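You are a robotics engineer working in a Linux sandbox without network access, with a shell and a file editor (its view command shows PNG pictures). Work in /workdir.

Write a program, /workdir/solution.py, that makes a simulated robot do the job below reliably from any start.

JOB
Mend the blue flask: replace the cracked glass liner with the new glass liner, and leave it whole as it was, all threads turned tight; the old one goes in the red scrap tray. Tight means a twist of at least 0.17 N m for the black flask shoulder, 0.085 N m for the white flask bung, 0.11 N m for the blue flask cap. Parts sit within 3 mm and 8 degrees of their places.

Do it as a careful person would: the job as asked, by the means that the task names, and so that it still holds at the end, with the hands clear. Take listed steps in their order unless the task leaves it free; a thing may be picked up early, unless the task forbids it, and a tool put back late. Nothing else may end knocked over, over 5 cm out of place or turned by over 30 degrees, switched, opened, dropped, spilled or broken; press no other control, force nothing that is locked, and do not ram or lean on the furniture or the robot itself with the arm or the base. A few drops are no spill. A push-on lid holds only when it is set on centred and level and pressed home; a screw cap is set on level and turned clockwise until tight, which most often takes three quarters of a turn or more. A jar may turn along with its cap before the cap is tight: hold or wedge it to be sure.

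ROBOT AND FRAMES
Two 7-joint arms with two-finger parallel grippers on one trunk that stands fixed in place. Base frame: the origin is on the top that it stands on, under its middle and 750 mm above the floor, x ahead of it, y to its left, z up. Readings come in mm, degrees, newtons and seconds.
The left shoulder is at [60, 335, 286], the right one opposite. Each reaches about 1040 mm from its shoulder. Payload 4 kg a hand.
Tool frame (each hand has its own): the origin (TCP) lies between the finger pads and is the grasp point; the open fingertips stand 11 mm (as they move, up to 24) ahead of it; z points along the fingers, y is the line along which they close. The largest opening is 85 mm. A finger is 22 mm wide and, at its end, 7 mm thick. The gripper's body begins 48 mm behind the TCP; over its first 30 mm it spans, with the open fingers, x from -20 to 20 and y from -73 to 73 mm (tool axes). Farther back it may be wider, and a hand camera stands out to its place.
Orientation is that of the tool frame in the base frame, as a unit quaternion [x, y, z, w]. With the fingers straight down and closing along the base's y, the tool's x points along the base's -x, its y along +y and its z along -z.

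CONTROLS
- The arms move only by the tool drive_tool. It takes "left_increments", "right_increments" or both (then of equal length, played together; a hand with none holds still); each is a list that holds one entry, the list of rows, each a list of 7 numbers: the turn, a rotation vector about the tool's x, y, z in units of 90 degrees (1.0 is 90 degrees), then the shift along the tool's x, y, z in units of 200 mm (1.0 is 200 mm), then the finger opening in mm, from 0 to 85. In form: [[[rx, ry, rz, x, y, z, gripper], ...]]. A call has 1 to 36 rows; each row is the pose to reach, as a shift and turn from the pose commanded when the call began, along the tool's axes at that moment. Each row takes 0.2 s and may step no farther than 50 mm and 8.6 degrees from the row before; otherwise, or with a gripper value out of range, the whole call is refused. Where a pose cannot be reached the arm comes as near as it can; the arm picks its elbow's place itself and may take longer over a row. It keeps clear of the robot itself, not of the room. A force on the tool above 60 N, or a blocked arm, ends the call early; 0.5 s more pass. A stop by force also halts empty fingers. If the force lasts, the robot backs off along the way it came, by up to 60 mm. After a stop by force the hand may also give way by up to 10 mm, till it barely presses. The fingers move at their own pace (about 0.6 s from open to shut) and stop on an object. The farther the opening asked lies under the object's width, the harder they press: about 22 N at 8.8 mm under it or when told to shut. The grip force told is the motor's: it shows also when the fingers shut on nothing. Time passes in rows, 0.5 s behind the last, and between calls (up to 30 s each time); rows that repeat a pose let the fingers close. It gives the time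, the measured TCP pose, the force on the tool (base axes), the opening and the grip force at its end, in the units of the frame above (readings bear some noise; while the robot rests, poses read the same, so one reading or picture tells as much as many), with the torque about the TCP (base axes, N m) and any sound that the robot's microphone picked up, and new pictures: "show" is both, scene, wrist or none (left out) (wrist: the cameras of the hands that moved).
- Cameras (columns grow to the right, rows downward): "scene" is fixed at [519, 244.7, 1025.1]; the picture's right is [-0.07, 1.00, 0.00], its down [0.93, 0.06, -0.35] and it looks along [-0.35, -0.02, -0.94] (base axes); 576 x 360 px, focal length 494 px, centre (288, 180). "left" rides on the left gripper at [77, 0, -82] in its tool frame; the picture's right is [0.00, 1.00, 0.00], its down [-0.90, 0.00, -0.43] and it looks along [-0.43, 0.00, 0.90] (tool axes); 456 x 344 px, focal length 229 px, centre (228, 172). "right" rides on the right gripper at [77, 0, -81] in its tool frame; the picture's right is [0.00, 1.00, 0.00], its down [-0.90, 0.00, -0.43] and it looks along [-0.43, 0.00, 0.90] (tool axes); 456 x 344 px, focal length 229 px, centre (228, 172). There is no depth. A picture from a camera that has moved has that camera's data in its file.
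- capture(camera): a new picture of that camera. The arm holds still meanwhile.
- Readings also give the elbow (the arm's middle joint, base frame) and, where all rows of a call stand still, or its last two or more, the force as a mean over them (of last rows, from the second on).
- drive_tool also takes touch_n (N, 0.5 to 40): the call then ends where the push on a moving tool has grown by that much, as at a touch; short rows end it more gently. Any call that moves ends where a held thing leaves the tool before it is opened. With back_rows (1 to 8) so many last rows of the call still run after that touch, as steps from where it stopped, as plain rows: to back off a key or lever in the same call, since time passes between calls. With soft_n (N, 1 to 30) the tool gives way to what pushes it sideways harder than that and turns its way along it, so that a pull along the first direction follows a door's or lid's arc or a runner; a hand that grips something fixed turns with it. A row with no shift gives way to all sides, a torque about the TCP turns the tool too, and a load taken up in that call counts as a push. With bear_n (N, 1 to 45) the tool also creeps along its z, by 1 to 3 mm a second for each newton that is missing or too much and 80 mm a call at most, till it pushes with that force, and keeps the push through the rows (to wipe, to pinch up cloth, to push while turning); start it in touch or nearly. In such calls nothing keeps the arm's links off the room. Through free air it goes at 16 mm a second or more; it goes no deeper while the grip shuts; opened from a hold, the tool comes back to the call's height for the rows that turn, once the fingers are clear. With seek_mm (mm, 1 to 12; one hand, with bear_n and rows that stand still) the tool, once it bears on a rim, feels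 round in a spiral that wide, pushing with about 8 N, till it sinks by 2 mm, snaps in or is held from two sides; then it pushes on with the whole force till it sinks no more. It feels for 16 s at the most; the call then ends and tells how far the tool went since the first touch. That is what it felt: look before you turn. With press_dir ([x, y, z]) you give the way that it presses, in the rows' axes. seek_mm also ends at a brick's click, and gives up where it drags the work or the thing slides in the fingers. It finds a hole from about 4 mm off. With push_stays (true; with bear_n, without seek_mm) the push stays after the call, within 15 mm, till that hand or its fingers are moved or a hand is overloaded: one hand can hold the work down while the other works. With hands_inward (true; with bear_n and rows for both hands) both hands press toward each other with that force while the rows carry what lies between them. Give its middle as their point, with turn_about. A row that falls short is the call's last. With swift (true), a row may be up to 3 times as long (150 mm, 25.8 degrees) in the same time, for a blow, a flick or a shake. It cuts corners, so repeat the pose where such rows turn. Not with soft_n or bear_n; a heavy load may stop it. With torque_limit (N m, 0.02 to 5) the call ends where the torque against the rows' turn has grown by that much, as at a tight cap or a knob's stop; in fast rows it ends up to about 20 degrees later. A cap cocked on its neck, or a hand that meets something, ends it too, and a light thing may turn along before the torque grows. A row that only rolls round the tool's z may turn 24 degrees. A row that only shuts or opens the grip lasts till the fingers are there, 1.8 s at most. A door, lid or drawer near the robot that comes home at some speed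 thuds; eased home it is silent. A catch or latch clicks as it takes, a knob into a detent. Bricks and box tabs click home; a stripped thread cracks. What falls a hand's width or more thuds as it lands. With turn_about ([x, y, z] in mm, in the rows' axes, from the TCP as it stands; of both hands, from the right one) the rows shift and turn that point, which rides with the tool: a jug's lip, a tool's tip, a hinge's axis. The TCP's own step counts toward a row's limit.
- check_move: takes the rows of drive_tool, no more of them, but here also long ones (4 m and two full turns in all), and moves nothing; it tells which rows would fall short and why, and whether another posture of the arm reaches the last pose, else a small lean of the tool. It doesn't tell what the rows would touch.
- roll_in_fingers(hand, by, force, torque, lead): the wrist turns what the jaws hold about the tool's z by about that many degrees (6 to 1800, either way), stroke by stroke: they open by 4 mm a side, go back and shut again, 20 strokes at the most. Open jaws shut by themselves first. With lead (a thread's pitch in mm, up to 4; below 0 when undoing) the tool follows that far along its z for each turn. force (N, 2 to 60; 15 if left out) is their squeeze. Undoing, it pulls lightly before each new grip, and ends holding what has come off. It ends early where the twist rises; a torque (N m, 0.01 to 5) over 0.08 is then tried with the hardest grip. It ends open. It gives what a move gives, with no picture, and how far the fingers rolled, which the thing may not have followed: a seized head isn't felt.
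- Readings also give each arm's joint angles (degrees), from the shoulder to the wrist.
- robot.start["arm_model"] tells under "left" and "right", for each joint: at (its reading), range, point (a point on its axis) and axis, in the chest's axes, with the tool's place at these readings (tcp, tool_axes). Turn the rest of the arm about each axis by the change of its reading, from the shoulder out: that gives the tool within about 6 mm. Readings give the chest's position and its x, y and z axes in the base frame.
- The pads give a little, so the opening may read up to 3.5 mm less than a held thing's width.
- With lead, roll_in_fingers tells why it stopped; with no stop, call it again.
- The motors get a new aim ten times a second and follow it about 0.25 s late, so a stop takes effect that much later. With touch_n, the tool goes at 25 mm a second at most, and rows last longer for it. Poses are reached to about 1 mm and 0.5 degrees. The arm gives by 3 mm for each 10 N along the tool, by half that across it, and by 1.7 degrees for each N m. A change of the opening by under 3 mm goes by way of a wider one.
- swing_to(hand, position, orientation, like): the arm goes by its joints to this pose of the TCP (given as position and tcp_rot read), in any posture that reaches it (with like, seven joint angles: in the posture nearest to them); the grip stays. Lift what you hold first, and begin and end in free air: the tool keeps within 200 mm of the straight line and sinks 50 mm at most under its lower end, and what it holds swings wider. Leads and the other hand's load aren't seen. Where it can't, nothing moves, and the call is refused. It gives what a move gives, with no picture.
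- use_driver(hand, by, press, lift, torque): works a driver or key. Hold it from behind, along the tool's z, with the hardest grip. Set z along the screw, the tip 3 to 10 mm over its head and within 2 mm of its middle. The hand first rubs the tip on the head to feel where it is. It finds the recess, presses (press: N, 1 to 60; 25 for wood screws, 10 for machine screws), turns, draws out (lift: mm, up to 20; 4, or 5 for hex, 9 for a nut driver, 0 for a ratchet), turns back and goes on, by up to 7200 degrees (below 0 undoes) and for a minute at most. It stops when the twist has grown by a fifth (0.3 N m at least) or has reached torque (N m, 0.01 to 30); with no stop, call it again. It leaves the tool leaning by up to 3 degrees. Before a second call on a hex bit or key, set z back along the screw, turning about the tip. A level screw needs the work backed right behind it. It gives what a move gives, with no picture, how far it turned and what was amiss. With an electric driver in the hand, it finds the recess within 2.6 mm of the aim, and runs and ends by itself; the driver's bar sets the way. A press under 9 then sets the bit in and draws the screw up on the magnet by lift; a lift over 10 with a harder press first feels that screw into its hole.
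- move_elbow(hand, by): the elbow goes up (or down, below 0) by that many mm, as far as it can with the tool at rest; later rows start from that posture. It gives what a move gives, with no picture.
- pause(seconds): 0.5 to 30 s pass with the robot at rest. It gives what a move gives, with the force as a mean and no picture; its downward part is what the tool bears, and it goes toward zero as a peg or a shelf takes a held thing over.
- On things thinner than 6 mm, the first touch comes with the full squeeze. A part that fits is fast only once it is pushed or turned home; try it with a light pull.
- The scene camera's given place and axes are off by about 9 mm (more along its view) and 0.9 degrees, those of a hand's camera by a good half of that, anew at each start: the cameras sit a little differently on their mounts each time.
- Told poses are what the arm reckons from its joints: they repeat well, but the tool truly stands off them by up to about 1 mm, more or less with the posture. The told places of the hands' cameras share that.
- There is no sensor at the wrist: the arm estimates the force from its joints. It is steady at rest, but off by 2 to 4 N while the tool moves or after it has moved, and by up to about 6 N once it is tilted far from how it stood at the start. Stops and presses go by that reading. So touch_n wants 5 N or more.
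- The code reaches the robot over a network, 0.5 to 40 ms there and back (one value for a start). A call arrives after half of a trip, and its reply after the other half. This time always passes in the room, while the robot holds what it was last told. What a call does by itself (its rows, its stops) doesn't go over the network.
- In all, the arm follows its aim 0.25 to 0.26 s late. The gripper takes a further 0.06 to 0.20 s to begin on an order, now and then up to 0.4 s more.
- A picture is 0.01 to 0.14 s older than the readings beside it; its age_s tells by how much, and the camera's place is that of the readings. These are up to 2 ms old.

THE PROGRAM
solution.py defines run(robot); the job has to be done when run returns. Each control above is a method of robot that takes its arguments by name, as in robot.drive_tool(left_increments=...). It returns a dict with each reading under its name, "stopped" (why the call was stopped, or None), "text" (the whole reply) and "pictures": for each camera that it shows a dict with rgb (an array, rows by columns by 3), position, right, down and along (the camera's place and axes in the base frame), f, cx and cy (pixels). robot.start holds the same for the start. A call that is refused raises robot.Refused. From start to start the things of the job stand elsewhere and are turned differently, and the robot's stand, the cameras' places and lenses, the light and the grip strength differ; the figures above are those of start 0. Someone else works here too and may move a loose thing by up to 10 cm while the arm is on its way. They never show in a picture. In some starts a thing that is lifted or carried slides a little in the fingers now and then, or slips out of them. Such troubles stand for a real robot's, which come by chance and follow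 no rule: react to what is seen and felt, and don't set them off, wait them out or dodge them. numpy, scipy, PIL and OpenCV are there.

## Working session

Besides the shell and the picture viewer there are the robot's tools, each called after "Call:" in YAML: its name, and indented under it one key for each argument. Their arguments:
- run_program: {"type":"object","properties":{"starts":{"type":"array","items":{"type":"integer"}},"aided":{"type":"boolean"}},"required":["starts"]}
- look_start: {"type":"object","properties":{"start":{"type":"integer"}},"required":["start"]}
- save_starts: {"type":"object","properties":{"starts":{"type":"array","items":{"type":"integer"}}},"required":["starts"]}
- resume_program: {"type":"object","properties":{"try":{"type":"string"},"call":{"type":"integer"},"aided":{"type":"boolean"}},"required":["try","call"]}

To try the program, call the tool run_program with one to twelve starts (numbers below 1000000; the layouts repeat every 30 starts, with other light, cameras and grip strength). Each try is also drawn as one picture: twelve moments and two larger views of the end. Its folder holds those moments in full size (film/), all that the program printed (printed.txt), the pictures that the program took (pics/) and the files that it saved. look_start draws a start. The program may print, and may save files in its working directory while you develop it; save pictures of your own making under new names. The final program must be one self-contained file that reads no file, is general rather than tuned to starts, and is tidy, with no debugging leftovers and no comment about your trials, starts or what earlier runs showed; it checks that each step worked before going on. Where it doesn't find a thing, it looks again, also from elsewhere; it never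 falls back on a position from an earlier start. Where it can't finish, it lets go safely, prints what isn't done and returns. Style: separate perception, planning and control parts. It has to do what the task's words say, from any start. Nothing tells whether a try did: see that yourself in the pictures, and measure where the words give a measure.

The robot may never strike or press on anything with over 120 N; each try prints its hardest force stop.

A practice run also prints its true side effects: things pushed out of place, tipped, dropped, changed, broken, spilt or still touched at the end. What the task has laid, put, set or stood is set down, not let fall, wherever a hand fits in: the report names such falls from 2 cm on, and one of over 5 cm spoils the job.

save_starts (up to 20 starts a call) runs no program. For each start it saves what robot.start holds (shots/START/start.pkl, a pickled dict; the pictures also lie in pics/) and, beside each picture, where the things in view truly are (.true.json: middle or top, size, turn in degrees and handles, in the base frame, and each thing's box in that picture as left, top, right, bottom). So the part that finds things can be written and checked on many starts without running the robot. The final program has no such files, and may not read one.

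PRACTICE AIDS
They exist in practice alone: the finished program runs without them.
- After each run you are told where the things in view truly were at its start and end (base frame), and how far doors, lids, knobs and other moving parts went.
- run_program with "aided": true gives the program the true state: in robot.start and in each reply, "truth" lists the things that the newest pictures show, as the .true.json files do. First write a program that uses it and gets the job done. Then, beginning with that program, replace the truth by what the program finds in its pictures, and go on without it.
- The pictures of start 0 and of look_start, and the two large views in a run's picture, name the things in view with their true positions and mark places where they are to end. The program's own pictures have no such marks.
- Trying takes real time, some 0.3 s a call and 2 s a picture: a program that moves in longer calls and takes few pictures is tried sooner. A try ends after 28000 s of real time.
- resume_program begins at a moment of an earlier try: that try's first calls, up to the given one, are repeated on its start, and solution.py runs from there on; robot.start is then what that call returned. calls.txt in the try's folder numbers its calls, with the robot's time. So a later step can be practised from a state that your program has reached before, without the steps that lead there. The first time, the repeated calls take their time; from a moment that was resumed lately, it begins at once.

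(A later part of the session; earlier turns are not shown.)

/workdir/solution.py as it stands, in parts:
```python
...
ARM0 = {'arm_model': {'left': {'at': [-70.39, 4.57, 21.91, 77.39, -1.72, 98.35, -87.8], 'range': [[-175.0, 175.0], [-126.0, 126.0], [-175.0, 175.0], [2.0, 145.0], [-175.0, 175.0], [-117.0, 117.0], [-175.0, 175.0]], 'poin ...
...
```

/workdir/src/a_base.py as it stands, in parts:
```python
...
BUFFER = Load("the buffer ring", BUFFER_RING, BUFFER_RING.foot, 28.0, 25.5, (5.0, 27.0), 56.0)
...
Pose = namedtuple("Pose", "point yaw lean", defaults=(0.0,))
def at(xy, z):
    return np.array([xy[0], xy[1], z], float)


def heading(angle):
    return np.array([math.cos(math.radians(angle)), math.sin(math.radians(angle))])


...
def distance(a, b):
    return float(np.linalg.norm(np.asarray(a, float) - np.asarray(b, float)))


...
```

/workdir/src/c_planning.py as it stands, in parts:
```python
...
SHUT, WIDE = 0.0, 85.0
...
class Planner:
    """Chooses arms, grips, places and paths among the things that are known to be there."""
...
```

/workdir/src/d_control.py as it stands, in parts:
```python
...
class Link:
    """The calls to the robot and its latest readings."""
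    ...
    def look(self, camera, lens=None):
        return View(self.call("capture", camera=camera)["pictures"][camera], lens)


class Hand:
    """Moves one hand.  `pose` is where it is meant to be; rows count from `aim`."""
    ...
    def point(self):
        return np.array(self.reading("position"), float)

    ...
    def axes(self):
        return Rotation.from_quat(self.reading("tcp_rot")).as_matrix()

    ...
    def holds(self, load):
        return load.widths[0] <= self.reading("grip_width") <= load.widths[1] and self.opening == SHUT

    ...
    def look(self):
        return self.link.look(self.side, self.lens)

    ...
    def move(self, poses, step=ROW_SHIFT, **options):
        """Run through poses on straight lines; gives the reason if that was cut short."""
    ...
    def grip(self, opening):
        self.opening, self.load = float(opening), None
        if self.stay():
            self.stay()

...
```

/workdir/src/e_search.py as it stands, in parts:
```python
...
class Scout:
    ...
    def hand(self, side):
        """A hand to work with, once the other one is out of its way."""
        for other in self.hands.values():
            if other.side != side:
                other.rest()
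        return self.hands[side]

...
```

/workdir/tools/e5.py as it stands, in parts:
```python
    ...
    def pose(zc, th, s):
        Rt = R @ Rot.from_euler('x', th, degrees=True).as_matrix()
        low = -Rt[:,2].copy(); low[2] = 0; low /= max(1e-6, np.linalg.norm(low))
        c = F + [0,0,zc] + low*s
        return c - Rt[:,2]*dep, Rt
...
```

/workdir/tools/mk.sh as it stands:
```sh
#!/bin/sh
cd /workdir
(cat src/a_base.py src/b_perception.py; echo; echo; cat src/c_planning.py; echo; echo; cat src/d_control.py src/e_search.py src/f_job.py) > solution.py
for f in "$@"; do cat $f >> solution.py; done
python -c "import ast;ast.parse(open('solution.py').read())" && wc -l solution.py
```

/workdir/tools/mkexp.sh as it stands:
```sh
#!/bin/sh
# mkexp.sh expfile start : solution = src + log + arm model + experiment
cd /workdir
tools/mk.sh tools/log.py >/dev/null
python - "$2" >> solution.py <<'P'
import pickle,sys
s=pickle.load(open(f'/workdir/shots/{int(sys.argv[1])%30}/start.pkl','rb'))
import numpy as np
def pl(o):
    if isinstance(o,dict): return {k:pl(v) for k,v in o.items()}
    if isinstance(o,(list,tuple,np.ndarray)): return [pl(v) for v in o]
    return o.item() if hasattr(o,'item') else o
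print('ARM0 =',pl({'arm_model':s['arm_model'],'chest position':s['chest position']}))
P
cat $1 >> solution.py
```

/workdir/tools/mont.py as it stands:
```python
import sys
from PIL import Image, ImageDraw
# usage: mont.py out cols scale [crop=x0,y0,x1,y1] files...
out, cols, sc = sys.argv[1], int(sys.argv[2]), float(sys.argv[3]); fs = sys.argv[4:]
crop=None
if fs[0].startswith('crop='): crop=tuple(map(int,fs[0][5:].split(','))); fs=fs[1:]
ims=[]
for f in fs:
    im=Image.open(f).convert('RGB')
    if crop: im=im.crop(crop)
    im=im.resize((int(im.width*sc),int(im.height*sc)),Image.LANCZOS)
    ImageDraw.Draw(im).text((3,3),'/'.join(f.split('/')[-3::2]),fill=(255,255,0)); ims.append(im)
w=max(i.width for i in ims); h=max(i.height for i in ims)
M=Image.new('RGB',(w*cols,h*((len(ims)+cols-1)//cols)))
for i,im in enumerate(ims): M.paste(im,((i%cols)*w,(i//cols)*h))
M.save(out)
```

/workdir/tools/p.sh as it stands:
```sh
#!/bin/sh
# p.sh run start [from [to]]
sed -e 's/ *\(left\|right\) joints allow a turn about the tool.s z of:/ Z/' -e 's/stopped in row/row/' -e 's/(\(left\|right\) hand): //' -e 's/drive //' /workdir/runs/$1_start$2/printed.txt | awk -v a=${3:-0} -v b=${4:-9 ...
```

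Call:
resume_program:
  try: "035_start8"
  call: 140
  aided: true

```text
start 8: the program ran to its end; ended at 293 s after 25 calls; force stops 0; side effects: none; picture: runs/036_start8/film.png
truly, at the start (base frame, mm): new glass liner middle [58.0, 685.0, 75.0], turned 60.0 degrees; black flask shoulder middle [175.0, 650.0, 146.0], turned 90.0 degrees; blue flask cap middle [175.0, 650.0, 171.0], turned 90.0 degrees; scrap tray top [270.0, 355.0, 4.0], turned 115.0 degrees; address label middle [144.0, 120.0, 75.0], turned 90.0 degrees; brown mailer right inner wall middle [233.0, -19.0, 2.0], turned to 0.0 degrees (shut 90.0, open 0.0); brown mailer right front ear middle [329.0, -107.0, 2.0], turned to -0.0 degrees (shut 90.0, open 0.0); brown mailer right wall top middle [233.0, -57.0, 2.0], turned to 0.0 degrees (shut 90.0, open 0.0); brown mailer right outer wall middle [233.0, -96.0, 2.0], turned to 0.0 degrees (shut 90.0, open 0.0); label feeder middle [104.0, 120.0, 38.0], turned 90.0 degrees; blue flask case middle [175.0, 650.0, 69.0], turned 90.0 degrees; brown mailer front wall middle [330.0, -230.0, 2.0], turned to 0.0 degrees (shut 90.0, open 0.0); flask leaflet middle [-104.0, 533.0, 133.0], turned 89.0 degrees; brown mailer right back ear middle [137.0, -107.0, 2.0], turned to 0.0 degrees (shut 90.0, open 0.0); brown mailer middle [233.0, -230.0, 2.0], turned 90.0 degrees
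truly, at the end (base frame, mm): new glass liner middle [175.0, 649.0, 91.0], turned 160.0 degrees; green buffer ring middle [216.0, 818.0, 5.0], turned 159.0 degrees; yellow centring ring middle [288.0, 580.0, 5.0], turned -28.0 degrees; orange lip seal middle [288.0, 580.0, 16.0], turned -28.0 degrees; black flask shoulder middle [273.0, 734.0, 26.0], turned 51.0 degrees; blue flask cap middle [273.0, 734.0, 51.0], turned 51.0 degrees; cracked glass liner middle [266.0, 359.0, 79.0], turned 3.0 degrees; scrap tray top [270.0, 355.0, 4.0], turned 115.0 degrees; blue flask case middle [175.0, 649.0, 69.0], turned 104.0 degrees; flask leaflet middle [-104.0, 533.0, 133.0], turned 89.0 degrees; red stopper box middle [215.0, -570.0, 14.0], turned 174.0 degrees
truly, parts that move: brown mailer right inner wall turns from 90 (shut) to 0 (open) degrees: 0 at the start, 0 to 0 on the way, 0 at the end; brown mailer right front ear turns from 90 (shut) to 0 (open) degrees: -0 at the start, -0 to -0 on the way, -0 at the end; brown mailer right wall top turns from 90 (shut) to 0 (open) degrees: 0 at the start, 0 to 0 on the way, 0 at the end; brown mailer right outer wall turns from 90 (shut) to 0 (open) degrees: 0 at the start, 0 to 0 on the way, 0 at the end; brown mailer front wall turns from 90 (shut) to 0 (open) degrees: 0 at the start, 0 to 0 on the way, 0 at the end; brown mailer right back ear turns from 90 (shut) to 0 (open) degrees: 0 at the start, 0 to 0 on the way, 0 at the end; brown mailer left outer wall turns from 90 (shut) to 0 (open) degrees: 0 at the start, 0 to 0 on the way, 0 at the end; brown mailer left inner wall turns from 90 (shut) to 0 (open) degrees: 0 at the start, 0 to 0 on the way, 0 at the end
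 tilt=0.3 F=[-1.6, 1.3, -0.7] w=36.8  
#3 look left new:[175,649,91]y160t0 green:[216,818,12]y158t0 shoulder:[273,734,26]y51t0 cap:[273,734,51]y51t0 case:[175,649,69]y104t0
#4 [273.6] l n=2  p=[217.0, 816.5, 30.9] yaw=-58 tilt=0.3 F=[-0.8, -1.6, 11.5] w=37.2  
#5 [275.5] l n=1  p=[216.8, 816.4, 31.4] yaw=-58 tilt=0.2 F=[-0.2, 1.8, 1.4] w=56.5  
#6 [276.6] l n=1  p=[216.8, 816.4, 31.3] yaw=-58 tilt=0.2 F=[-0.2, 1.6, 1.3] w=37.6  
opening 37 37.6 0.1
#7 [277.6] l n=2  p=[216.8, 816.0, 35.4] yaw=-58 tilt=0.2 F=[-1.0, 2.3, -1.5] w=37.6  
#8 look left new:[175,649,91]y160t0 green:[216,818,5]y158t0 shoulder:[273,734,26]y51t0 cap:[273,734,51]y51t0 case:[175,649,69]y104t0
#9 [278.5] l n=2  p=[217.2, 817.0, 30.9] yaw=-58 tilt=0.1 F=[-1.4, -0.3, 11.1] w=38.4  
#10 [279.8] l n=1  p=[217.1, 816.8, 30.5] yaw=-58 tilt=0.3 F=[-2.6, 2.2, 1.1] w=56.7  
#11 [280.8] l n=1  p=[217.0, 816.8, 31.0] yaw=-58 tilt=0.3 F=[-2.5, 1.7, 1.3] w=38.0  
opening 38 38.0 0.8
#12 [281.7] l n=2  p=[216.9, 816.6, 35.3] yaw=-58 tilt=0.2 F=[-1.1, 0.7, -0.4] w=37.6  
#13 look left new:[175,649,91]y160t0 green:[216,818,5]y158t0 shoulder:[273,734,26]y51t0 cap:[273,734,51]y51t0 case:[175,649,69]y104t0
#14 [282.6] l n=2  p=[217.2, 816.7, 30.9] yaw=-58 tilt=0.3 F=[-1.0, -1.5, 11.5] w=38.4  
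#15 [284.1] l n=1  p=[217.1, 816.6, 30.2] yaw=-58 tilt=0.3 F=[-2.9, 1.5, 0.0] w=55.6  
#16 [285.2] l n=1  p=[217.1, 816.4, 31.1] yaw=-58 tilt=0.3 F=[-1.7, 1.0, 0.1] w=38.9  
opening 39 38.9 0.1
#17 [286.2] l n=2  p=[216.9, 816.6, 35.5] yaw=-58 tilt=0.3 F=[-1.7, 2.5, 0.1] w=38.9  
#18 look left new:[175,649,91]y160t0 green:[216,818,5]y158t0 shoulder:[273,734,26]y51t0 cap:[273,734,51]y51t0 case:[175,649,69]y104t0
#19 [287.1] l n=2  p=[217.4, 817.0, 30.1] yaw=-58 tilt=0.3 F=[-0.9, 0.6, 10.0] w=39.7  
#20 [288.6] l n=1  p=[217.3, 816.8, 30.1] yaw=-58 tilt=0.3 F=[-0.4, 0.3, 2.3] w=56.1  
#21 [289.6] l n=1  p=[217.3, 816.8, 30.1] yaw=-58 tilt=0.3 F=[-1.0, 0.4, 2.2] w=39.9  
opening 40 39.9 0.1
#22 [290.5] l n=2  p=[216.6, 816.2, 35.1] yaw=-58 tilt=0.3 F=[-2.3, 2.4, -0.2] w=39.9  
#23 look left new:[175,649,91]y160t0 green:[216,818,5]y158t0 shoulder:[273,734,26]y51t0 cap:[273,734,51]y51t0 case:[175,649,69]y104t0
#24 [291.4] l n=2  p=[217.3, 817.0, 29.1] yaw=-58 tilt=0.4 F=[-1.0, 0.5, 9.2] w=40.3  
#25 [292.8] l n=1  p=[217.4, 817.1, 29.0] yaw=-58 tilt=0.3 F=[-1.6, 0.2, 1.0] w=56.1  
[{'name': 'green buffer ring', 'centre': [216.0, 818.0, 5.0], 'size': [40.0, 40.0, 9.0], 'yaw': 159.0, 'tilt': 0, 'foot_top_z': [0.0, 9.0]}]
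```

```bash
cd /workdir && head -c 1500 runs/036_start8/printed.txt; ls runs/036_start8/pics; P=runs/036_start8/pics; python tools/mont.py view/m.png 2 2 $(ls $P/*_left.png | tail -6 | head -2)
```

```text
['stopped', 'text', 'time', 'left_position', 'left_tcp_rot', 'left_wrist_force', 'left_wrist_torque', 'left_grip_width', 'left_grasp_force', 'left_joint angles', 'left_elbow', 'right_position', 'right_tcp_rot', 'right_wrist_force', 'right_wrist_torque', 'right_grip_width', 'right_grasp_force', 'right_joint angles', 'right_elbow', "left joints allow a turn about the tool's z of", 'chest position', 'chest axes', 'truth', 'pictures', 'arm_model']
#1 [271.7] l n=1  p=[216.8, 816.0, 25.4] yaw=-58 tilt=0.3 F=[-0.7, 2.0, 1.6] w=36.8  
opening 36 36.8 0.3
#2 [272.6] l n=2  p=[217.0, 816.7, 35.4] yaw=-58 tilt=0.3 F=[-1.6, 1.3, -0.7] w=36.8  
#3 look left new:[175,649,91]y160t0 green:[216,818,12]y158t0 shoulder:[273,734,26]y51t0 cap:[273,734,51]y51t0 case:[175,649,69]y104t0
#4 [273.6] l n=2  p=[217.0, 816.5, 30.9] yaw=-58 tilt=0.3 F=[-0.8, -1.6, 11.5] w=37.2  
#5 [275.5] l n=1  p=[216.8, 816.4, 31.4] yaw=-58 tilt=0.2 F=[-0.2, 1.8, 1.4] w=56.5  
#6 [276.6] l n=1  p=[216.8, 816.4, 31.3] yaw=-58 tilt=0.2 F=[-0.2, 1.6, 1.3] w=37.6  
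opening 37 37.6 0.1
#7 [277.6] l n=2  p=[216.8, 816.0, 35.4] yaw=-58 tilt=0.2 F=[-1.0, 2.3, -1.5] w=37.6  
#8 look left new:[175,649,91]y160t0 green:[216,818,5]y158t0 shoulder:[273,734,26]y51t0 cap:[273,734,51]y51t0 case:[175,649,69]y104t0
#9 [278.5] l n=2  p=[217.2, 817.0, 30.9] yaw=-58 tilt=0.1 F=[-1.4, -0.3, 11.1] w=38.4  
#10 [279.8] l n=1  p=[217.1, 816.8, 30.5] yaw=-58 tilt=0.3 F=[-2.6, 2.2, 1.1] w=56.7  
#11 [280.8] l n=1  p=[217.0, 816.8, 31.0] yaw=-58 176_left.json
176_left.png
181_left.json
181_left.png
186_left.json
186_left.png
192_left.json
192_left.png
197_left.json
197_left.png
```

View /workdir/view/m.png

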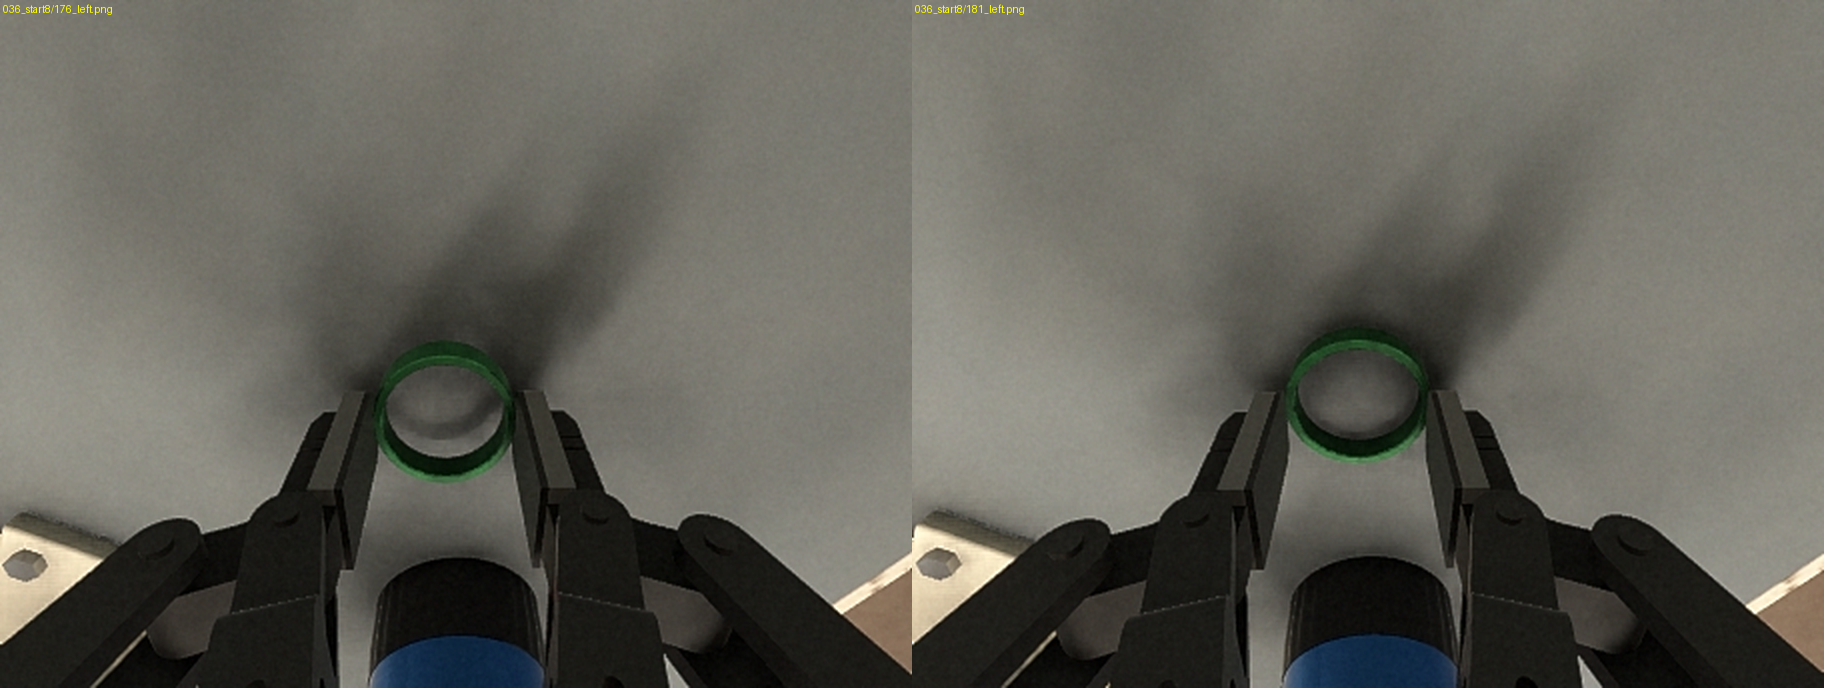

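```bash
cd /workdir && W=250 tools/p.sh 035 8 62 82
cat > exp/e2.py <<'E'
def run(robot):
    link = Link(robot); planner = Planner(ARM0); hand = Hand(link, planner, 'left'); hand.opening = 56.0
    p = hand.pose
    def to(z, step=5.0, dxy=(0,0), **k):
        return hand.move([p._replace(point=at(p.point[:2] + dxy, z))], step, **k)
    to(159.5, touch_n=7.0)
    hand.grip(SHUT); hand.look()
    to(180.0); hand.look()
    to(215.0); hand.look()
    to(235.0, 40.0, (40, 0)); hand.look()
    to(215.0, 40.0)
    to(157.0, 3.0, touch_n=7.0); hand.look()
E
tools/mkexp.sh exp/e2.py 8
```

```text
#62 [128.3] l n=1  p=[176.2, 649.5, 267.4] yaw=-110 tilt=0.3 F=[-1.6, 1.2, -0.5] w=58.8  
#63 look left new:[58,685,75]y60t0 green:[176,649,143]y104t0 yellow:[176,650,153]y103t0 orange:[176,650,164]y104t0 shoulder:[176,650,241]y58t0 cap:[176,650,266]y58t0 cracked:[176,649,91]y104t0 case:[176,650,69]y104t0 tray:[270,355,18]y115t0
#64 [133.1] l n=21  p=[274.1, 733.2, 101.3] yaw=-118 tilt=0.2 F=[0.3, 1.7, 0.0] w=58.8  
#65 [135.4] move_l n=0 {'by': 81.18206813052655} p=[273.5, 733.1, 102.1] yaw=-118 tilt=0.2 F=[-1.6, 1.6, 1.2] w=58.8  
#66 [138.8] l n=14 {'touch_n': 7.0} p=[273.5, 733.3, 52.5] yaw=-118 tilt=0.2 F=[-1.7, 1.9, 3.8] w=58.8 STOP the force on the tool changed by as much 
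#67 [139.9] l n=1  p=[273.5, 733.3, 52.5] yaw=-118 tilt=0.2 F=[-1.3, 1.6, 3.0] w=80.4  
#68 [141.5] l n=5  p=[273.0, 732.7, 235.4] yaw=-118 tilt=0.1 F=[-0.5, 1.5, 0.5] w=80.0  
STEP take the upper rings off
#69 [142.7] l n=1  p=[273.1, 732.7, 235.1] yaw=-118 tilt=0.1 F=[0.2, 0.8, 0.1] w=56.1  
#70 [146.8] l n=18  p=[174.8, 648.8, 235.4] yaw=-110 tilt=0.3 F=[0.1, 2.0, 2.9] w=56.1  
#71 [147.7] l n=1  p=[175.3, 649.0, 214.4] yaw=-110 tilt=0.1 F=[-2.8, 2.2, 2.8] w=56.1  
#72 [150.0] l n=9 {'touch_n': 7.0} p=[175.0, 649.1, 171.9] yaw=-110 tilt=0.1 F=[-2.1, 1.0, 2.7] w=56.1  
#73 [151.4] l n=1  p=[175.0, 649.1, 172.1] yaw=-110 tilt=0.1 F=[-1.3, 0.9, 3.6] w=40.3  
#74 [153.1] l n=6  p=[175.0, 648.9, 215.0] yaw=-110 tilt=0.1 F=[-0.4, 1.8, 0.3] w=40.3  
#75 look left new:[58,685,75]y60t0 green:[176,649,143]y104t0 yellow:[175,649,196]y104t0 orange:[175,649,206]y104t0 shoulder:[273,734,26]y51t0 cap:[273,734,51]y51t0 cracked:[176,649,91]y104t0 case:[176,650,69]y104t0 tray:[270,355,18]y115t0
#76 [159.7] l n=30  p=[288.2, 579.0, 74.0] yaw=-242 tilt=0.2 F=[-1.1, 0.3, 2.3] w=40.3  
#77 [163.1] l n=14 {'touch_n': 7.0} p=[287.1, 578.9, 24.3] yaw=-242 tilt=0.2 F=[-1.6, 1.4, 0.9] w=40.3 STOP the force on the tool changed by as much 
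#78 [164.2] l n=1  p=[287.4, 579.7, 24.6] yaw=-242 tilt=0.2 F=[-1.7, 1.7, 1.4] w=56.5  
#79 [166.0] l n=6  p=[288.1, 580.0, 235.1] yaw=-243 tilt=0.3 F=[-1.5, 2.3, 0.3] w=56.5  
STEP take the buffer ring off
#80 [166.9] l n=1  p=[288.3, 580.1, 235.0] yaw=-243 tilt=0.3 F=[-1.3, 2.5, 1.7] w=46.4  
#81 [172.6] l n=26  p=[176.7, 650.8, 234.7] yaw=-110 tilt=0.3 F=[-0.4, 0.7, 2.2] w=46.4  
#82 [173.3] l n=1  p=[176.2, 650.5, 215.3] yaw=-110 tilt=0.3 F=[0.8, 0.2, 1.9] w=46.4  
```

Call:
resume_program:
  try: "035_start8"
  call: 71
  aided: true

```text
start 8: the program ran to its end; ended at 162 s after 12 calls; force stops 0; side effects: fl buffer is still touched; fl guide is still touched; fl gasket is still touched; picture: runs/037_start8/film.png
truly, at the start (base frame, mm): new glass liner middle [58.0, 685.0, 75.0], turned 60.0 degrees; black flask shoulder middle [175.0, 650.0, 146.0], turned 90.0 degrees; blue flask cap middle [175.0, 650.0, 171.0], turned 90.0 degrees; scrap tray top [270.0, 355.0, 4.0], turned 115.0 degrees; address label middle [144.0, 120.0, 75.0], turned 90.0 degrees; brown mailer right inner wall middle [233.0, -19.0, 2.0], turned to 0.0 degrees (shut 90.0, open 0.0); brown mailer right front ear middle [329.0, -107.0, 2.0], turned to -0.0 degrees (shut 90.0, open 0.0); brown mailer right wall top middle [233.0, -57.0, 2.0], turned to 0.0 degrees (shut 90.0, open 0.0); brown mailer right outer wall middle [233.0, -96.0, 2.0], turned to 0.0 degrees (shut 90.0, open 0.0); label feeder middle [104.0, 120.0, 38.0], turned 90.0 degrees; blue flask case middle [175.0, 650.0, 69.0], turned 90.0 degrees; brown mailer front wall middle [330.0, -230.0, 2.0], turned to 0.0 degrees (shut 90.0, open 0.0); flask leaflet middle [-104.0, 533.0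, 133.0], turned 89.0 degrees; brown mailer right back ear middle [137.0, -107.0, 2.0], turned to 0.0 degrees (shut 90.0, open 0.0); brown mailer middle [233.0, -230.0, 2.0], turned 90.0 degrees
truly, at the end (base frame, mm): new glass liner middle [58.0, 685.0, 75.0], turned 60.0 degrees; green buffer ring middle [176.0, 650.0, 143.0], turned 104.0 degrees; yellow centring ring middle [176.0, 651.0, 162.0], turned 104.0 degrees; orange lip seal middle [176.0, 651.0, 173.0], turned 104.0 degrees; black flask shoulder middle [273.0, 734.0, 26.0], turned 51.0 degrees; blue flask cap middle [273.0, 734.0, 51.0], turned 51.0 degrees; cracked glass liner middle [176.0, 650.0, 91.0], turned 104.0 degrees; scrap tray top [270.0, 355.0, 4.0], turned 115.0 degrees; blue flask case middle [176.0, 650.0, 69.0], turned 104.0 degrees; flask leaflet middle [-104.0, 533.0, 133.0], turned 89.0 degrees; red scrap tray middle [270.0, 355.0, 18.0], turned 115.0 degrees; red stopper box middle [215.0, -570.0, 14.0], turned 174.0 degrees
truly, parts that move: brown mailer right inner wall turns from 90 (shut) to 0 (open) degrees: 0 at the start, 0 to 0 on the way, 0 at the end; brown mailer right front ear turns from 90 (shut) to 0 (open) degrees: -0 at the start, -0 to -0 on the way, -0 at the end; brown mailer right wall top turns from 90 (shut) to 0 (open) degrees: 0 at the start, 0 to 0 on the way, 0 at the end; brown mailer right outer wall turns from 90 (shut) to 0 (open) degrees: 0 at the start, 0 to 0 on the way, 0 at the end; brown mailer front wall turns from 90 (shut) to 0 (open) degrees: 0 at the start, 0 to 0 on the way, 0 at the end; brown mailer right back ear turns from 90 (shut) to 0 (open) degrees: 0 at the start, 0 to 0 on the way, 0 at the end; brown mailer left outer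 wall turns from 90 (shut) to 0 (open) degrees: 0 at the start, 0 to 0 on the way, 0 at the end; brown mailer left inner wall turns from 90 (shut) to 0 (open) degrees: 0 at the start, 0 to 0 on the way, 0 at the end
#1 [150.4] l n=11 {'touch_n': 7.0} p=[174.7, 648.7, 159.7] yaw=-110 tilt=0.1 F=[-0.8, 1.6, 2.9] w=56.1  
#2 [151.3] l n=1  p=[174.9, 648.7, 160.1] yaw=-110 tilt=0.1 F=[-0.4, 1.3, 3.9] w=40.3  
#3 look left new:[58,685,75]y60t0 green:[175,650,143]y104t1 yellow:[175,650,153]y104t1 orange:[175,650,164]y104t0 shoulder:[273,734,26]y51t0 cap:[273,734,51]y51t0 cracked:[175,650,91]y104t1 case:[176,650,69]y104t0 tray:[270,355,18]y115t0
#4 [152.9] l n=5  p=[175.2, 649.3, 180.7] yaw=-110 tilt=0.1 F=[-1.0, 1.2, 0.4] w=40.3  
#5 look left new:[58,685,75]y60t0 green:[175,650,164]y104t1 yellow:[175,650,174]y104t1 orange:[175,650,184]y104t1 shoulder:[273,734,26]y51t0 cap:[273,734,51]y51t0 cracked:[176,649,91]y104t0 case:[176,650,69]y104t0 tray:[270,355,18]y115t0
#6 [154.8] l n=7  p=[175.2, 649.1, 215.2] yaw=-110 tilt=0.2 F=[-0.6, 1.2, -1.5] w=39.9  
#7 look left new:[58,685,75]y60t0 green:[176,649,143]y104t0 yellow:[175,650,208]y104t1 orange:[175,650,219]y104t1 shoulder:[273,734,26]y51t0 cap:[273,734,51]y51t0 cracked:[176,649,91]y104t0 case:[176,650,69]y104t0 tray:[270,355,18]y115t0
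#8 [156.5] l n=2  p=[214.1, 650.0, 235.1] yaw=-110 tilt=0.1 F=[-2.3, 1.3, 1.0] w=39.9  
#9 look left new:[58,685,75]y60t0 green:[176,649,143]y104t0 yellow:[214,651,228]y104t1 orange:[214,651,239]y104t1 shoulder:[273,734,26]y51t0 cap:[273,734,51]y51t0 cracked:[176,649,91]y104t0 case:[176,650,69]y104t0 tray:[270,355,18]y115t0
#10 [158.2] l n=2  p=[176.0, 649.5, 216.1] yaw=-110 tilt=0.1 F=[-1.9, 1.5, 0.3] w=39.9  
#11 [162.4] l n=20 {'touch_n': 7.0} p=[176.0, 650.0, 169.4] yaw=-110 tilt=0.1 F=[-0.3, 1.5, 2.2] w=39.9 STOP the force on the tool changed by as much 
#12 look left new:[58,685,75]y60t0 green:[176,650,143]y104t0 yellow:[176,651,162]y104t1 orange:[176,651,173]y104t0 shoulder:[273,734,26]y51t0 cap:[273,734,51]y51t0 cracked:[176,650,91]y104t0 case:[176,650,69]y104t0 tray:[270,355,18]y115t0
```

```bash
cd /workdir && cat > exp/lib.py <<'E'
_quiet = [False]
def mkhand(robot, side, opening):
    link = Link(robot); planner = Planner(robot.start if 'arm_model' in robot.start else ARM0)
    hand = Hand(link, planner, side); hand.opening = opening
    return hand
def tr(hand, key):
    for t in hand.link.readings['truth']:
        if key in t['name']: return t
def to(hand, xy, z, step=5.0, **k):
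    return hand.move([hand.pose._replace(point=at(xy, z))], step, **k)
def exact(hand, xy, z, tol=0.35):
    to(hand, xy, z, 20.0)
    for k in range(8):
        if distance(hand.point[:2], xy) < tol and abs(hand.point[2]-z) < 0.7: break
        hand.aim = hand.point, hand.aim[1]
        to(hand, xy, z)
    return k
def spiral(hand, xy, z0, z1, r, turns, per=8):
    n = int(turns*per)
    hand.move([hand.pose._replace(point=at(xy + r*min(1,(k+1)/3)*heading(360.0*k/per), z0+(z1-z0)*(k+1)/n)) for k in range(n)] + [hand.pose._replace(point=at(xy, z1))], 40.0)
E
cat > exp/e3.py <<'E'
def run(robot):
    hand = mkhand(robot, 'left', 46.0)
    axis = hand.point[:2]; X, Y = hand.axes[:2, 0], hand.axes[:2, 1]
    for recipe, dx, dy in [('drop',0,0),('spiral',0,0),('spiral',1.5,0),('spiral',0,1.5),('spiral',-1.5,0),('spiral',2.5,0),('spiral',0,-2.5),('drop',1,0),('drop',0,1),('drop',-1,0),('drop',1.7,0),('drop',0,1.7)]:
        hand.grip(34.5); to(hand, axis, 178.0, 10.0); hand.move([hand.pose._replace(point=at(axis, 191.0))]*2); hand.grip(SHUT)
        to(hand, axis, 200.0); hand.look()
        g, l = tr(hand, 'green'), tr(hand, 'cracked')
        if not hand.holds(BUFFER): print('RESULT not held'); break
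        if g['tilt'] > 10: print('RESULT tilted in hand'); break
        xy = axis + dx*X + dy*Y
        k = exact(hand, xy, 195.0)
        if recipe == 'drop': hand.grip(41.0)
        else:
            hand.grip(38.5); hand.look()
            spiral(hand, xy, 193.0, 185.0, 2.0, 4); hand.look()
        hand.grip(46.0); to(hand, axis, 205.0, 20.0); hand.look()
        print('RESULT', recipe, dx, dy, k, 'held', g['centre'], l['centre'], '->', tr(hand, 'green')['centre'], tr(hand, 'green')['tilt'])
        to(hand, axis, 159.5, touch_n=7.0)
E
cat exp/lib.py exp/e3.py > exp/cur.py; tools/mkexp.sh exp/cur.py 8
```

```text
(no output)
```

Call:
resume_program:
  try: "035_start8"
  call: 85
  aided: true

```text
start 8: the program ran to its end; ended at 242 s after 61 calls; force stops 0; side effects: fl old is still touched; fl buffer is still touched; picture: runs/038_start8/film.png
truly, at the start (base frame, mm): new glass liner middle [58.0, 685.0, 75.0], turned 60.0 degrees; black flask shoulder middle [175.0, 650.0, 146.0], turned 90.0 degrees; blue flask cap middle [175.0, 650.0, 171.0], turned 90.0 degrees; scrap tray top [270.0, 355.0, 4.0], turned 115.0 degrees; address label middle [144.0, 120.0, 75.0], turned 90.0 degrees; brown mailer right inner wall middle [233.0, -19.0, 2.0], turned to 0.0 degrees (shut 90.0, open 0.0); brown mailer right front ear middle [329.0, -107.0, 2.0], turned to -0.0 degrees (shut 90.0, open 0.0); brown mailer right wall top middle [233.0, -57.0, 2.0], turned to 0.0 degrees (shut 90.0, open 0.0); brown mailer right outer wall middle [233.0, -96.0, 2.0], turned to 0.0 degrees (shut 90.0, open 0.0); label feeder middle [104.0, 120.0, 38.0], turned 90.0 degrees; blue flask case middle [175.0, 650.0, 69.0], turned 90.0 degrees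; brown mailer front wall middle [330.0, -230.0, 2.0], turned to 0.0 degrees (shut 90.0, open 0.0); flask leaflet middle [-104.0, 533.0, 133.0], turned 89.0 degrees; brown mailer right back ear middle [137.0, -107.0, 2.0], turned to 0.0 degrees (shut 90.0, open 0.0); brown mailer middle [233.0, -230.0, 2.0], turned 90.0 degrees
truly, at the end (base frame, mm): new glass liner middle [58.0, 685.0, 75.0], turned 60.0 degrees; green buffer ring middle [177.0, 655.0, 188.0], turned 99.0 degrees; yellow centring ring middle [288.0, 580.0, 5.0], turned -28.0 degrees; orange lip seal middle [288.0, 580.0, 16.0], turned -28.0 degrees; black flask shoulder middle [273.0, 734.0, 26.0], turned 51.0 degrees; blue flask cap middle [273.0, 734.0, 51.0], turned 51.0 degrees; cracked glass liner middle [175.0, 649.0, 109.0], turned 101.0 degrees; scrap tray top [270.0, 355.0, 4.0], turned 115.0 degrees; blue flask case middle [175.0, 649.0, 69.0], turned 104.0 degrees; flask leaflet middle [-104.0, 533.0, 133.0], turned 89.0 degrees; red scrap tray middle [270.0, 355.0, 18.0], turned 115.0 degrees; red stopper box middle [215.0, -570.0, 14.0], turned 174.0 degrees
truly, parts that move: brown mailer right inner wall turns from 90 (shut) to 0 (open) degrees: 0 at the start, 0 to 0 on the way, 0 at the end; brown mailer right front ear turns from 90 (shut) to 0 (open) degrees: -0 at the start, -0 to -0 on the way, -0 at the end; brown mailer right wall top turns from 90 (shut) to 0 (open) degrees: 0 at the start, 0 to 0 on the way, 0 at the end; brown mailer right outer wall turns from 90 (shut) to 0 (open) degrees: 0 at the start, 0 to 0 on the way, 0 at the end; brown mailer front wall turns from 90 (shut) to 0 (open) degrees: 0 at the start, 0 to 0 on the way, 0 at the end; brown mailer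 right back ear turns from 90 (shut) to 0 (open) degrees: 0 at the start, 0 to 0 on the way, 0 at the end
110 tilt=0.3 F=[-2.3, 1.4, 0.3] w=18.5  
#43 [220.5] l n=1  p=[175.3, 651.0, 194.5] yaw=-110 tilt=0.3 F=[-1.0, 2.5, 0.2] w=18.5  
#44 [221.2] l n=1  p=[176.8, 651.3, 195.6] yaw=-110 tilt=0.3 F=[-2.1, 1.6, 0.5] w=18.5  
#45 [221.9] l n=1  p=[176.1, 650.4, 194.1] yaw=-110 tilt=0.3 F=[-0.5, 0.9, 2.1] w=18.5  
#46 [222.7] l n=1  p=[176.7, 651.1, 195.4] yaw=-110 tilt=0.3 F=[-1.5, 0.3, 0.1] w=18.5  
#47 [223.4] l n=1  p=[175.7, 651.5, 195.3] yaw=-110 tilt=0.3 F=[-0.6, 0.3, 1.1] w=18.5  
#48 [224.5] l n=1  p=[175.7, 651.5, 195.2] yaw=-110 tilt=0.3 F=[-0.9, 0.5, 1.4] w=38.9  
#49 look left new:[58,685,75]y60t0 green:[175,652,165]y101t23 yellow:[288,580,5]y-28t0 orange:[288,580,16]y-28t0 shoulder:[273,734,26]y51t0 cap:[273,734,51]y51t0 cracked:[176,650,91]y102t0 case:[176,650,69]y104t0 tray:[270,355,18]y115t0
#50 [231.7] l n=33  p=[176.0, 651.1, 185.1] yaw=-110 tilt=0.3 F=[-0.8, 0.2, 2.1] w=38.9  
#51 look left new:[58,685,75]y60t0 green:[175,652,163]y99t26 yellow:[288,580,5]y-28t0 orange:[288,580,16]y-28t0 shoulder:[273,734,26]y51t0 cap:[273,734,51]y51t0 cracked:[176,650,91]y102t0 case:[176,650,69]y104t0 tray:[270,355,18]y115t0
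#52 [232.6] l n=1  p=[175.9, 651.2, 185.1] yaw=-110 tilt=0.3 F=[-1.1, 0.0, 1.5] w=45.6  
#53 [233.5] l n=2  p=[175.1, 649.9, 205.8] yaw=-110 tilt=0.3 F=[-1.7, 1.1, 0.4] w=45.6  
#54 look left new:[58,685,75]y60t0 green:[175,652,163]y99t26 yellow:[288,580,5]y-28t0 orange:[288,580,16]y-28t0 shoulder:[273,734,26]y51t0 cap:[273,734,51]y51t0 cracked:[176,650,91]y102t0 case:[176,650,69]y104t0 tray:[270,355,18]y115t0
RESULT spiral 1.5 0 7 held [176.0, 649.0, 178.0] [176.0, 650.0, 91.0] -> [175.0, 652.0, 163.0] 26
#55 [236.1] l n=10 {'touch_n': 7.0} p=[175.0, 650.0, 159.2] yaw=-110 tilt=0.1 F=[-0.7, 0.5, 2.6] w=45.6  
#56 [237.2] l n=1  p=[175.5, 650.2, 160.5] yaw=-110 tilt=0.4 F=[-1.4, 1.7, 3.8] w=40.3  
#57 [238.1] l n=2  p=[175.3, 650.1, 178.0] yaw=-110 tilt=0.2 F=[-1.9, 1.7, 1.6] w=34.0  
#58 [238.8] l n=2  p=[175.4, 650.1, 177.7] yaw=-110 tilt=0.2 F=[-1.9, 1.7, 1.7] w=38.0 STOP the held thing left the tool; the comman 
#59 [240.0] l n=1  p=[175.4, 650.2, 177.6] yaw=-110 tilt=0.2 F=[-1.2, 1.5, 1.5] w=39.9  
#60 [241.5] l n=5  p=[175.5, 649.8, 200.4] yaw=-110 tilt=0.2 F=[-1.5, 1.4, -1.0] w=34.0  
#61 look left new:[58,685,75]y60t0 green:[177,655,188]y99t14 yellow:[288,580,5]y-28t0 orange:[288,580,16]y-28t0 shoulder:[273,734,26]y51t0 cap:[273,734,51]y51t0 cracked:[175,649,109]y101t0 case:[175,649,69]y104t0 tray:[270,355,18]y115t0
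RESULT not held
```

```bash
cd /workdir && cat > tools/q.sh <<'E'
#!/bin/sh
# q.sh run start : log with only the wanted truths (env K = regex of names to keep)
python - "$1" "$2" "${3:-0}" "${4:-99999}" <<'P'
import re,sys,os
keep=os.environ.get('K','green|cracked|case'); n=0
for l in open(f'/workdir/runs/{sys.argv[1]}_start{sys.argv[2]}/printed.txt'):
    l=l.rstrip()
    if l.startswith('#'): n=int(l.split()[0][1:])
    if not int(sys.argv[3])<=n<=int(sys.argv[4]): continue
    if ' look ' in l: w=l.split(); l=' '.join(w[:3]+[x for x in w[3:] if re.match(keep,x)])
    l=re.sub(r'STOP the force on the tool changed by as much','TOUCH',l); l=re.sub(r' tilt=0\.\d','',l); l=l.replace("{'touch_n': ","t").replace("{'bear_n': ","b").replace('.0}','').replace(', ',',')
    print(re.sub(r'  +',' ',l)[:int(os.environ.get('W',170))])
P
E
chmod +x tools/q.sh; tools/q.sh 038 8 0 48
```

```text
#1 [179.3] l n=1 p=[175.8,649.9,160.0] yaw=-110 F=[-0.3,1.1,4.8] w=40.3
#2 [180.2] l n=2 p=[175.5,649.6,178.2] yaw=-110 F=[-0.7,1.3,0.0] w=40.3
#3 [181.1] l n=2 p=[175.6,649.5,191.5] yaw=-110 F=[-1.7,2.9,-0.5] w=34.4
#4 [182.6] l n=1 p=[175.2,649.3,191.7] yaw=-110 F=[-0.9,2.2,1.6] w=18.5
#5 [183.5] l n=2 p=[175.7,649.4,200.0] yaw=-110 F=[-2.1,0.4,0.0] w=18.5
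#6 look left green:[175,649,179]y104t0 cracked:[175,650,91]y104t0 case:[176,650,69]y104t0
#7 [184.3] l n=1 p=[175.2,649.5,195.5] yaw=-110 F=[-1.3,2.3,1.9] w=18.5
#8 [185.0] l n=1 p=[176.1,650.2,194.4] yaw=-110 F=[-2.7,0.3,2.4] w=18.5
#9 [185.7] l n=1 p=[175.5,649.6,195.2] yaw=-110 F=[-1.0,2.0,0.5] w=18.5
#10 [186.8] l n=1 p=[175.5,649.6,195.2] yaw=-110 F=[-1.8,2.0,0.4] w=40.7
#11 [187.8] l n=1 p=[175.5,649.6,195.2] yaw=-110 F=[-2.1,1.8,0.9] w=45.6
#12 [188.5] l n=1 p=[175.4,649.3,205.0] yaw=-110 F=[-1.1,2.2,0.7] w=45.6
#13 look left green:[175,650,143]y102t0 cracked:[175,650,91]y104t0 case:[176,650,69]y104t0
RESULT drop 0 0 2 held [175.0,649.0,179.0] [175.0,650.0,91.0] -> [175.0,650.0,143.0] 0
#14 [191.0] l n=10 t7 p=[175.6,649.2,159.6] yaw=-110 F=[-0.9,1.1,1.5] w=45.6
#15 [192.6] l n=1 p=[175.6,649.2,160.0] yaw=-110 F=[-1.9,0.7,1.3] w=40.3
#16 [193.5] l n=2 p=[175.5,648.7,178.4] yaw=-110 F=[-0.9,0.9,0.1] w=40.3
#17 [194.4] l n=2 p=[176.0,649.3,190.8] yaw=-110 F=[-1.2,2.6,-2.3] w=37.2
#18 [195.8] l n=1 p=[175.8,649.3,192.1] yaw=-110 F=[-1.9,2.0,3.4] w=18.5
#19 [196.7] l n=2 p=[175.7,648.7,200.1] yaw=-110 F=[-2.7,1.7,0.5] w=18.5
#20 look left green:[176,649,178]y104t0 cracked:[175,650,91]y103t0 case:[176,650,69]y104t0
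#21 [197.4] l n=1 p=[175.8,649.0,194.9] yaw=-110 F=[-0.8,1.4,1.0] w=18.5
#22 [198.1] l n=1 p=[175.1,650.2,195.3] yaw=-110 F=[-0.9,0.9,0.6] w=18.5
#23 [198.8] l n=1 p=[176.1,649.3,195.4] yaw=-110 F=[-1.4,1.0,0.8] w=18.5
#24 [199.6] l n=1 p=[176.1,649.5,195.4] yaw=-110 F=[-1.1,1.0,0.6] w=18.5
#25 [200.5] l n=1 p=[176.1,649.6,195.1] yaw=-110 F=[-2.1,0.8,0.1] w=38.9
#26 look left green:[176,649,166]y103t10 cracked:[175,649,91]y103t0 case:[176,650,69]y104t0
#27 [207.6] l n=33 p=[176.8,649.7,184.7] yaw=-110 F=[-1.5,1.4,0.4] w=38.9
#28 look left green:[175,650,143]y103t0 cracked:[175,650,91]y103t0 case:[176,650,69]y104t0
#29 [208.6] l n=1 p=[176.5,649.8,184.6] yaw=-110 F=[-1.9,0.4,1.4] w=46.8
#30 [209.3] l n=1 p=[176.3,649.3,204.6] yaw=-110 F=[-1.7,1.0,0.4] w=46.8
#31 look left green:[175,650,143]y103t0 cracked:[175,650,91]y103t0 case:[176,650,69]y104t0
RESULT spiral 0 0 3 held [176.0,649.0,178.0] [175.0,650.0,91.0] -> [175.0,650.0,143.0] 0
#32 [211.9] l n=10 t7 p=[176.4,649.7,159.2] yaw=-110 F=[-2.2,1.5,2.2] w=46.4
#33 [213.3] l n=1 p=[176.4,649.9,160.0] yaw=-110 F=[-1.3,0.7,4.4] w=40.3
#34 [214.2] l n=2 p=[176.2,649.4,178.1] yaw=-110 F=[-0.5,1.1,1.4] w=40.3
#35 [215.1] l n=2 p=[176.4,649.7,191.0] yaw=-110 F=[-0.9,1.8,1.6] w=34.9
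#36 [216.0] l n=1 p=[176.5,650.2,192.5] yaw=-110 F=[-1.0,1.9,2.5] w=18.5
#37 [216.9] l n=2 p=[176.2,649.4,199.8] yaw=-110 F=[-2.2,1.0,-0.3] w=18.5
#38 look left green:[176,649,178]y102t1 cracked:[176,650,91]y102t0 case:[176,650,69]y104t0
#39 [217.7] l n=1 p=[176.9,651.2,194.4] yaw=-110 F=[-1.9,1.2,1.3] w=18.5
#40 [218.4] l n=1 p=[175.9,650.4,195.5] yaw=-110 F=[-0.4,1.6,0.3] w=18.5
#41 [219.1] l n=1 p=[176.7,651.2,194.6] yaw=-110 F=[-2.8,1.5,0.9] w=18.5
#42 [219.8] l n=1 p=[176.8,651.2,195.5] yaw=-110 F=[-2.3,1.4,0.3] w=18.5
#43 [220.5] l n=1 p=[175.3,651.0,194.5] yaw=-110 F=[-1.0,2.5,0.2] w=18.5
#44 [221.2] l n=1 p=[176.8,651.3,195.6] yaw=-110 F=[-2.1,1.6,0.5] w=18.5
#45 [221.9] l n=1 p=[176.1,650.4,194.1] yaw=-110 F=[-0.5,0.9,2.1] w=18.5
#46 [222.7] l n=1 p=[176.7,651.1,195.4] yaw=-110 F=[-1.5,0.3,0.1] w=18.5
#47 [223.4] l n=1 p=[175.7,651.5,195.3] yaw=-110 F=[-0.6,0.3,1.1] w=18.5
#48 [224.5] l n=1 p=[175.7,651.5,195.2] yaw=-110 F=[-0.9,0.5,1.4] w=38.9
```

```bash
cd /workdir && cat > exp/e4.py <<'E'
def run(robot):
    hand = mkhand(robot, 'left', 56.0)
    park = hand.pose; axis = np.array([175.0, 649.3])
    for op, dx, dy in [(38.5,0,0),(38.5,1.5,0),(38.5,-1.5,0),(38.5,0,1.5),(38.5,2.5,0),(38.5,0,-2.5),(38.0,1.5,1.5),(37.0,-1.5,1.5),(39.0,-1.5,-1.5)]:
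        to(hand, park.point[:2], 23.5); hand.grip(SHUT)
        hand.move([Pose(at(park.point, 215.0), park.yaw), Pose(at(axis, 215.0), -110.0)])
        X, Y = hand.axes[:2, 0], hand.axes[:2, 1]
        xy = axis + dx*X + dy*Y
        to(hand, xy, 192.0, 20.0)
        hand.grip(op); hand.look(); g, l = tr(hand, 'green'), tr(hand, 'new')
        spiral(hand, xy, 190.0, 182.0, 2.0, 4); hand.look(); g2 = tr(hand, 'green')
        hand.grip(46.0); to(hand, axis, 205.0, 20.0); hand.look()
        print('RESULT', op, dx, dy, 'held', g['centre'], g['tilt'], l['centre'], 'spiral', g2['centre'], g2['tilt'], '->', tr(hand, 'green')['centre'], tr(hand, 'green')['tilt'])
        if tr(hand, 'green')['centre'][2] > 150: break
        to(hand, axis, 159.5, touch_n=7.0)
        hand.grip(34.5); to(hand, axis, 178.0, 10.0); hand.move([hand.pose._replace(point=at(axis, 191.0))]*2); hand.grip(SHUT)
        if not hand.holds(BUFFER): print('RESULT not held'); break
        hand.move([Pose(at(axis, 215.0), -110.0), Pose(at(park.point, 215.0), park.yaw), Pose(at(park.point, 40.0), park.yaw)])
        to(hand, park.point[:2], 28.0); hand.grip(50.0)
E
cat exp/lib.py exp/e4.py > exp/cur.py; tools/mkexp.sh exp/cur.py 8
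```

```text
(no output)
```

Call:
resume_program:
  try: "035_start8"
  call: 140
  aided: true

```text
start 8: the program ran to its end; ended at 287 s after 11 calls; force stops 0; side effects: none; picture: runs/039_start8/film.png
truly, at the start (base frame, mm): new glass liner middle [58.0, 685.0, 75.0], turned 60.0 degrees; black flask shoulder middle [175.0, 650.0, 146.0], turned 90.0 degrees; blue flask cap middle [175.0, 650.0, 171.0], turned 90.0 degrees; scrap tray top [270.0, 355.0, 4.0], turned 115.0 degrees; address label middle [144.0, 120.0, 75.0], turned 90.0 degrees; brown mailer right inner wall middle [233.0, -19.0, 2.0], turned to 0.0 degrees (shut 90.0, open 0.0); brown mailer right front ear middle [329.0, -107.0, 2.0], turned to -0.0 degrees (shut 90.0, open 0.0); brown mailer right wall top middle [233.0, -57.0, 2.0], turned to 0.0 degrees (shut 90.0, open 0.0); brown mailer right outer wall middle [233.0, -96.0, 2.0], turned to 0.0 degrees (shut 90.0, open 0.0); label feeder middle [104.0, 120.0, 38.0], turned 90.0 degrees; blue flask case middle [175.0, 650.0, 69.0], turned 90.0 degrees; brown mailer front wall middle [330.0, -230.0, 2.0], turned to 0.0 degrees (shut 90.0, open 0.0); flask leaflet middle [-104.0, 533.0, 133.0], turned 89.0 degrees; brown mailer right back ear middle [137.0, -107.0, 2.0], turned to 0.0 degrees (shut 90.0, open 0.0); brown mailer middle [233.0, -230.0, 2.0], turned 90.0 degrees
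truly, at the end (base frame, mm): new glass liner middle [175.0, 649.0, 91.0], turned 160.0 degrees; green buffer ring middle [176.0, 653.0, 163.0], turned 112.0 degrees; yellow centring ring middle [288.0, 580.0, 5.0], turned -28.0 degrees; orange lip seal middle [288.0, 580.0, 16.0], turned -28.0 degrees; black flask shoulder middle [273.0, 734.0, 26.0], turned 51.0 degrees; blue flask cap middle [273.0, 734.0, 51.0], turned 51.0 degrees; cracked glass liner middle [266.0, 359.0, 79.0], turned 3.0 degrees; scrap tray top [270.0, 355.0, 4.0], turned 115.0 degrees; blue flask case middle [175.0, 649.0, 69.0], turned 104.0 degrees; flask leaflet middle [-104.0, 533.0, 133.0], turned 89.0 degrees; red scrap tray middle [270.0, 355.0, 18.0], turned 115.0 degrees; red stopper box middle [215.0, -570.0, 14.0], turned 174.0 degrees
truly, parts that move: brown mailer right inner wall turns from 90 (shut) to 0 (open) degrees: 0 at the start, 0 to 0 on the way, 0 at the end; brown mailer right front ear turns from 90 (shut) to 0 (open) degrees: -0 at the start, -0 to -0 on the way, -0 at the end; brown mailer right wall top turns from 90 (shut) to 0 (open) degrees: 0 at the start, 0 to 0 on the way, 0 at the end; brown mailer right outer wall turns from 90 (shut) to 0 (open) degrees: 0 at the start, 0 to 0 on the way, 0 at the end; brown mailer front wall turns from 90 (shut) to 0 (open) degrees: 0 at the start, 0 to 0 on the way, 0 at the end; brown mailer right back ear turns from 90 (shut) to 0 (open) degrees: 0 at the start, 0 to 0 on the way, 0 at the end
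#1 [271.3] l n=1  p=[216.5, 815.9, 23.3] yaw=-58 tilt=0.3 F=[-1.4, 1.4, 1.5] w=56.5  
#2 [272.8] l n=1  p=[216.8, 816.7, 24.6] yaw=-58 tilt=0.2 F=[-1.3, 0.8, 3.8] w=18.5  
#3 [275.9] l n=12  p=[175.6, 649.4, 215.0] yaw=-110 tilt=0.3 F=[-0.7, 3.1, 1.4] w=18.5  
#4 [276.8] l n=2  p=[175.2, 650.1, 192.6] yaw=-110 tilt=0.2 F=[-2.3, 1.0, 1.9] w=18.5  
#5 [277.9] l n=1  p=[175.1, 650.0, 192.5] yaw=-110 tilt=0.2 F=[-2.7, 1.5, 1.9] w=38.9  
#6 look left new:[175,649,91]y160t0 green:[176,653,167]y112t21 yellow:[288,580,5]y-28t0 orange:[288,580,16]y-28t0 shoulder:[273,734,26]y51t0 cap:[273,734,51]y51t0 cracked:[266,359,79]y3t0 case:[175,649,69]y104t0 tray:[270,355,18]y115t0
#7 [285.1] l n=33  p=[175.7, 650.1, 183.3] yaw=-110 tilt=0.1 F=[-1.4, -0.1, 2.7] w=39.9  
#8 look left new:[175,649,91]y160t0 green:[177,653,163]y112t31 yellow:[288,580,5]y-28t0 orange:[288,580,16]y-28t0 shoulder:[273,734,26]y51t0 cap:[273,734,51]y51t0 cracked:[266,359,79]y3t0 case:[175,649,69]y104t0 tray:[270,355,18]y115t0
#9 [286.0] l n=1  p=[175.6, 649.8, 182.0] yaw=-110 tilt=0.1 F=[-1.1, 1.6, 0.2] w=46.0  
#10 [286.9] l n=2  p=[175.3, 649.3, 206.1] yaw=-110 tilt=0.1 F=[-0.2, 1.9, -0.3] w=46.0  
#11 look left new:[175,649,91]y160t0 green:[176,653,163]y112t31 yellow:[288,580,5]y-28t0 orange:[288,580,16]y-28t0 shoulder:[273,734,26]y51t0 cap:[273,734,51]y51t0 cracked:[266,359,79]y3t0 case:[175,649,69]y104t0 tray:[270,355,18]y115t0
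RESULT 38.5 0 0 held [176.0, 653.0, 167.0] 21 [175.0, 649.0, 91.0] spiral [177.0, 653.0, 163.0] 31 -> [176.0, 653.0, 163.0] 31
```

```bash
cd /workdir && grep RESULT runs/039_start8/printed.txt
```

```text
RESULT 38.5 0 0 held [176.0, 653.0, 167.0] 21 [175.0, 649.0, 91.0] spiral [177.0, 653.0, 163.0] 31 -> [176.0, 653.0, 163.0] 31
```

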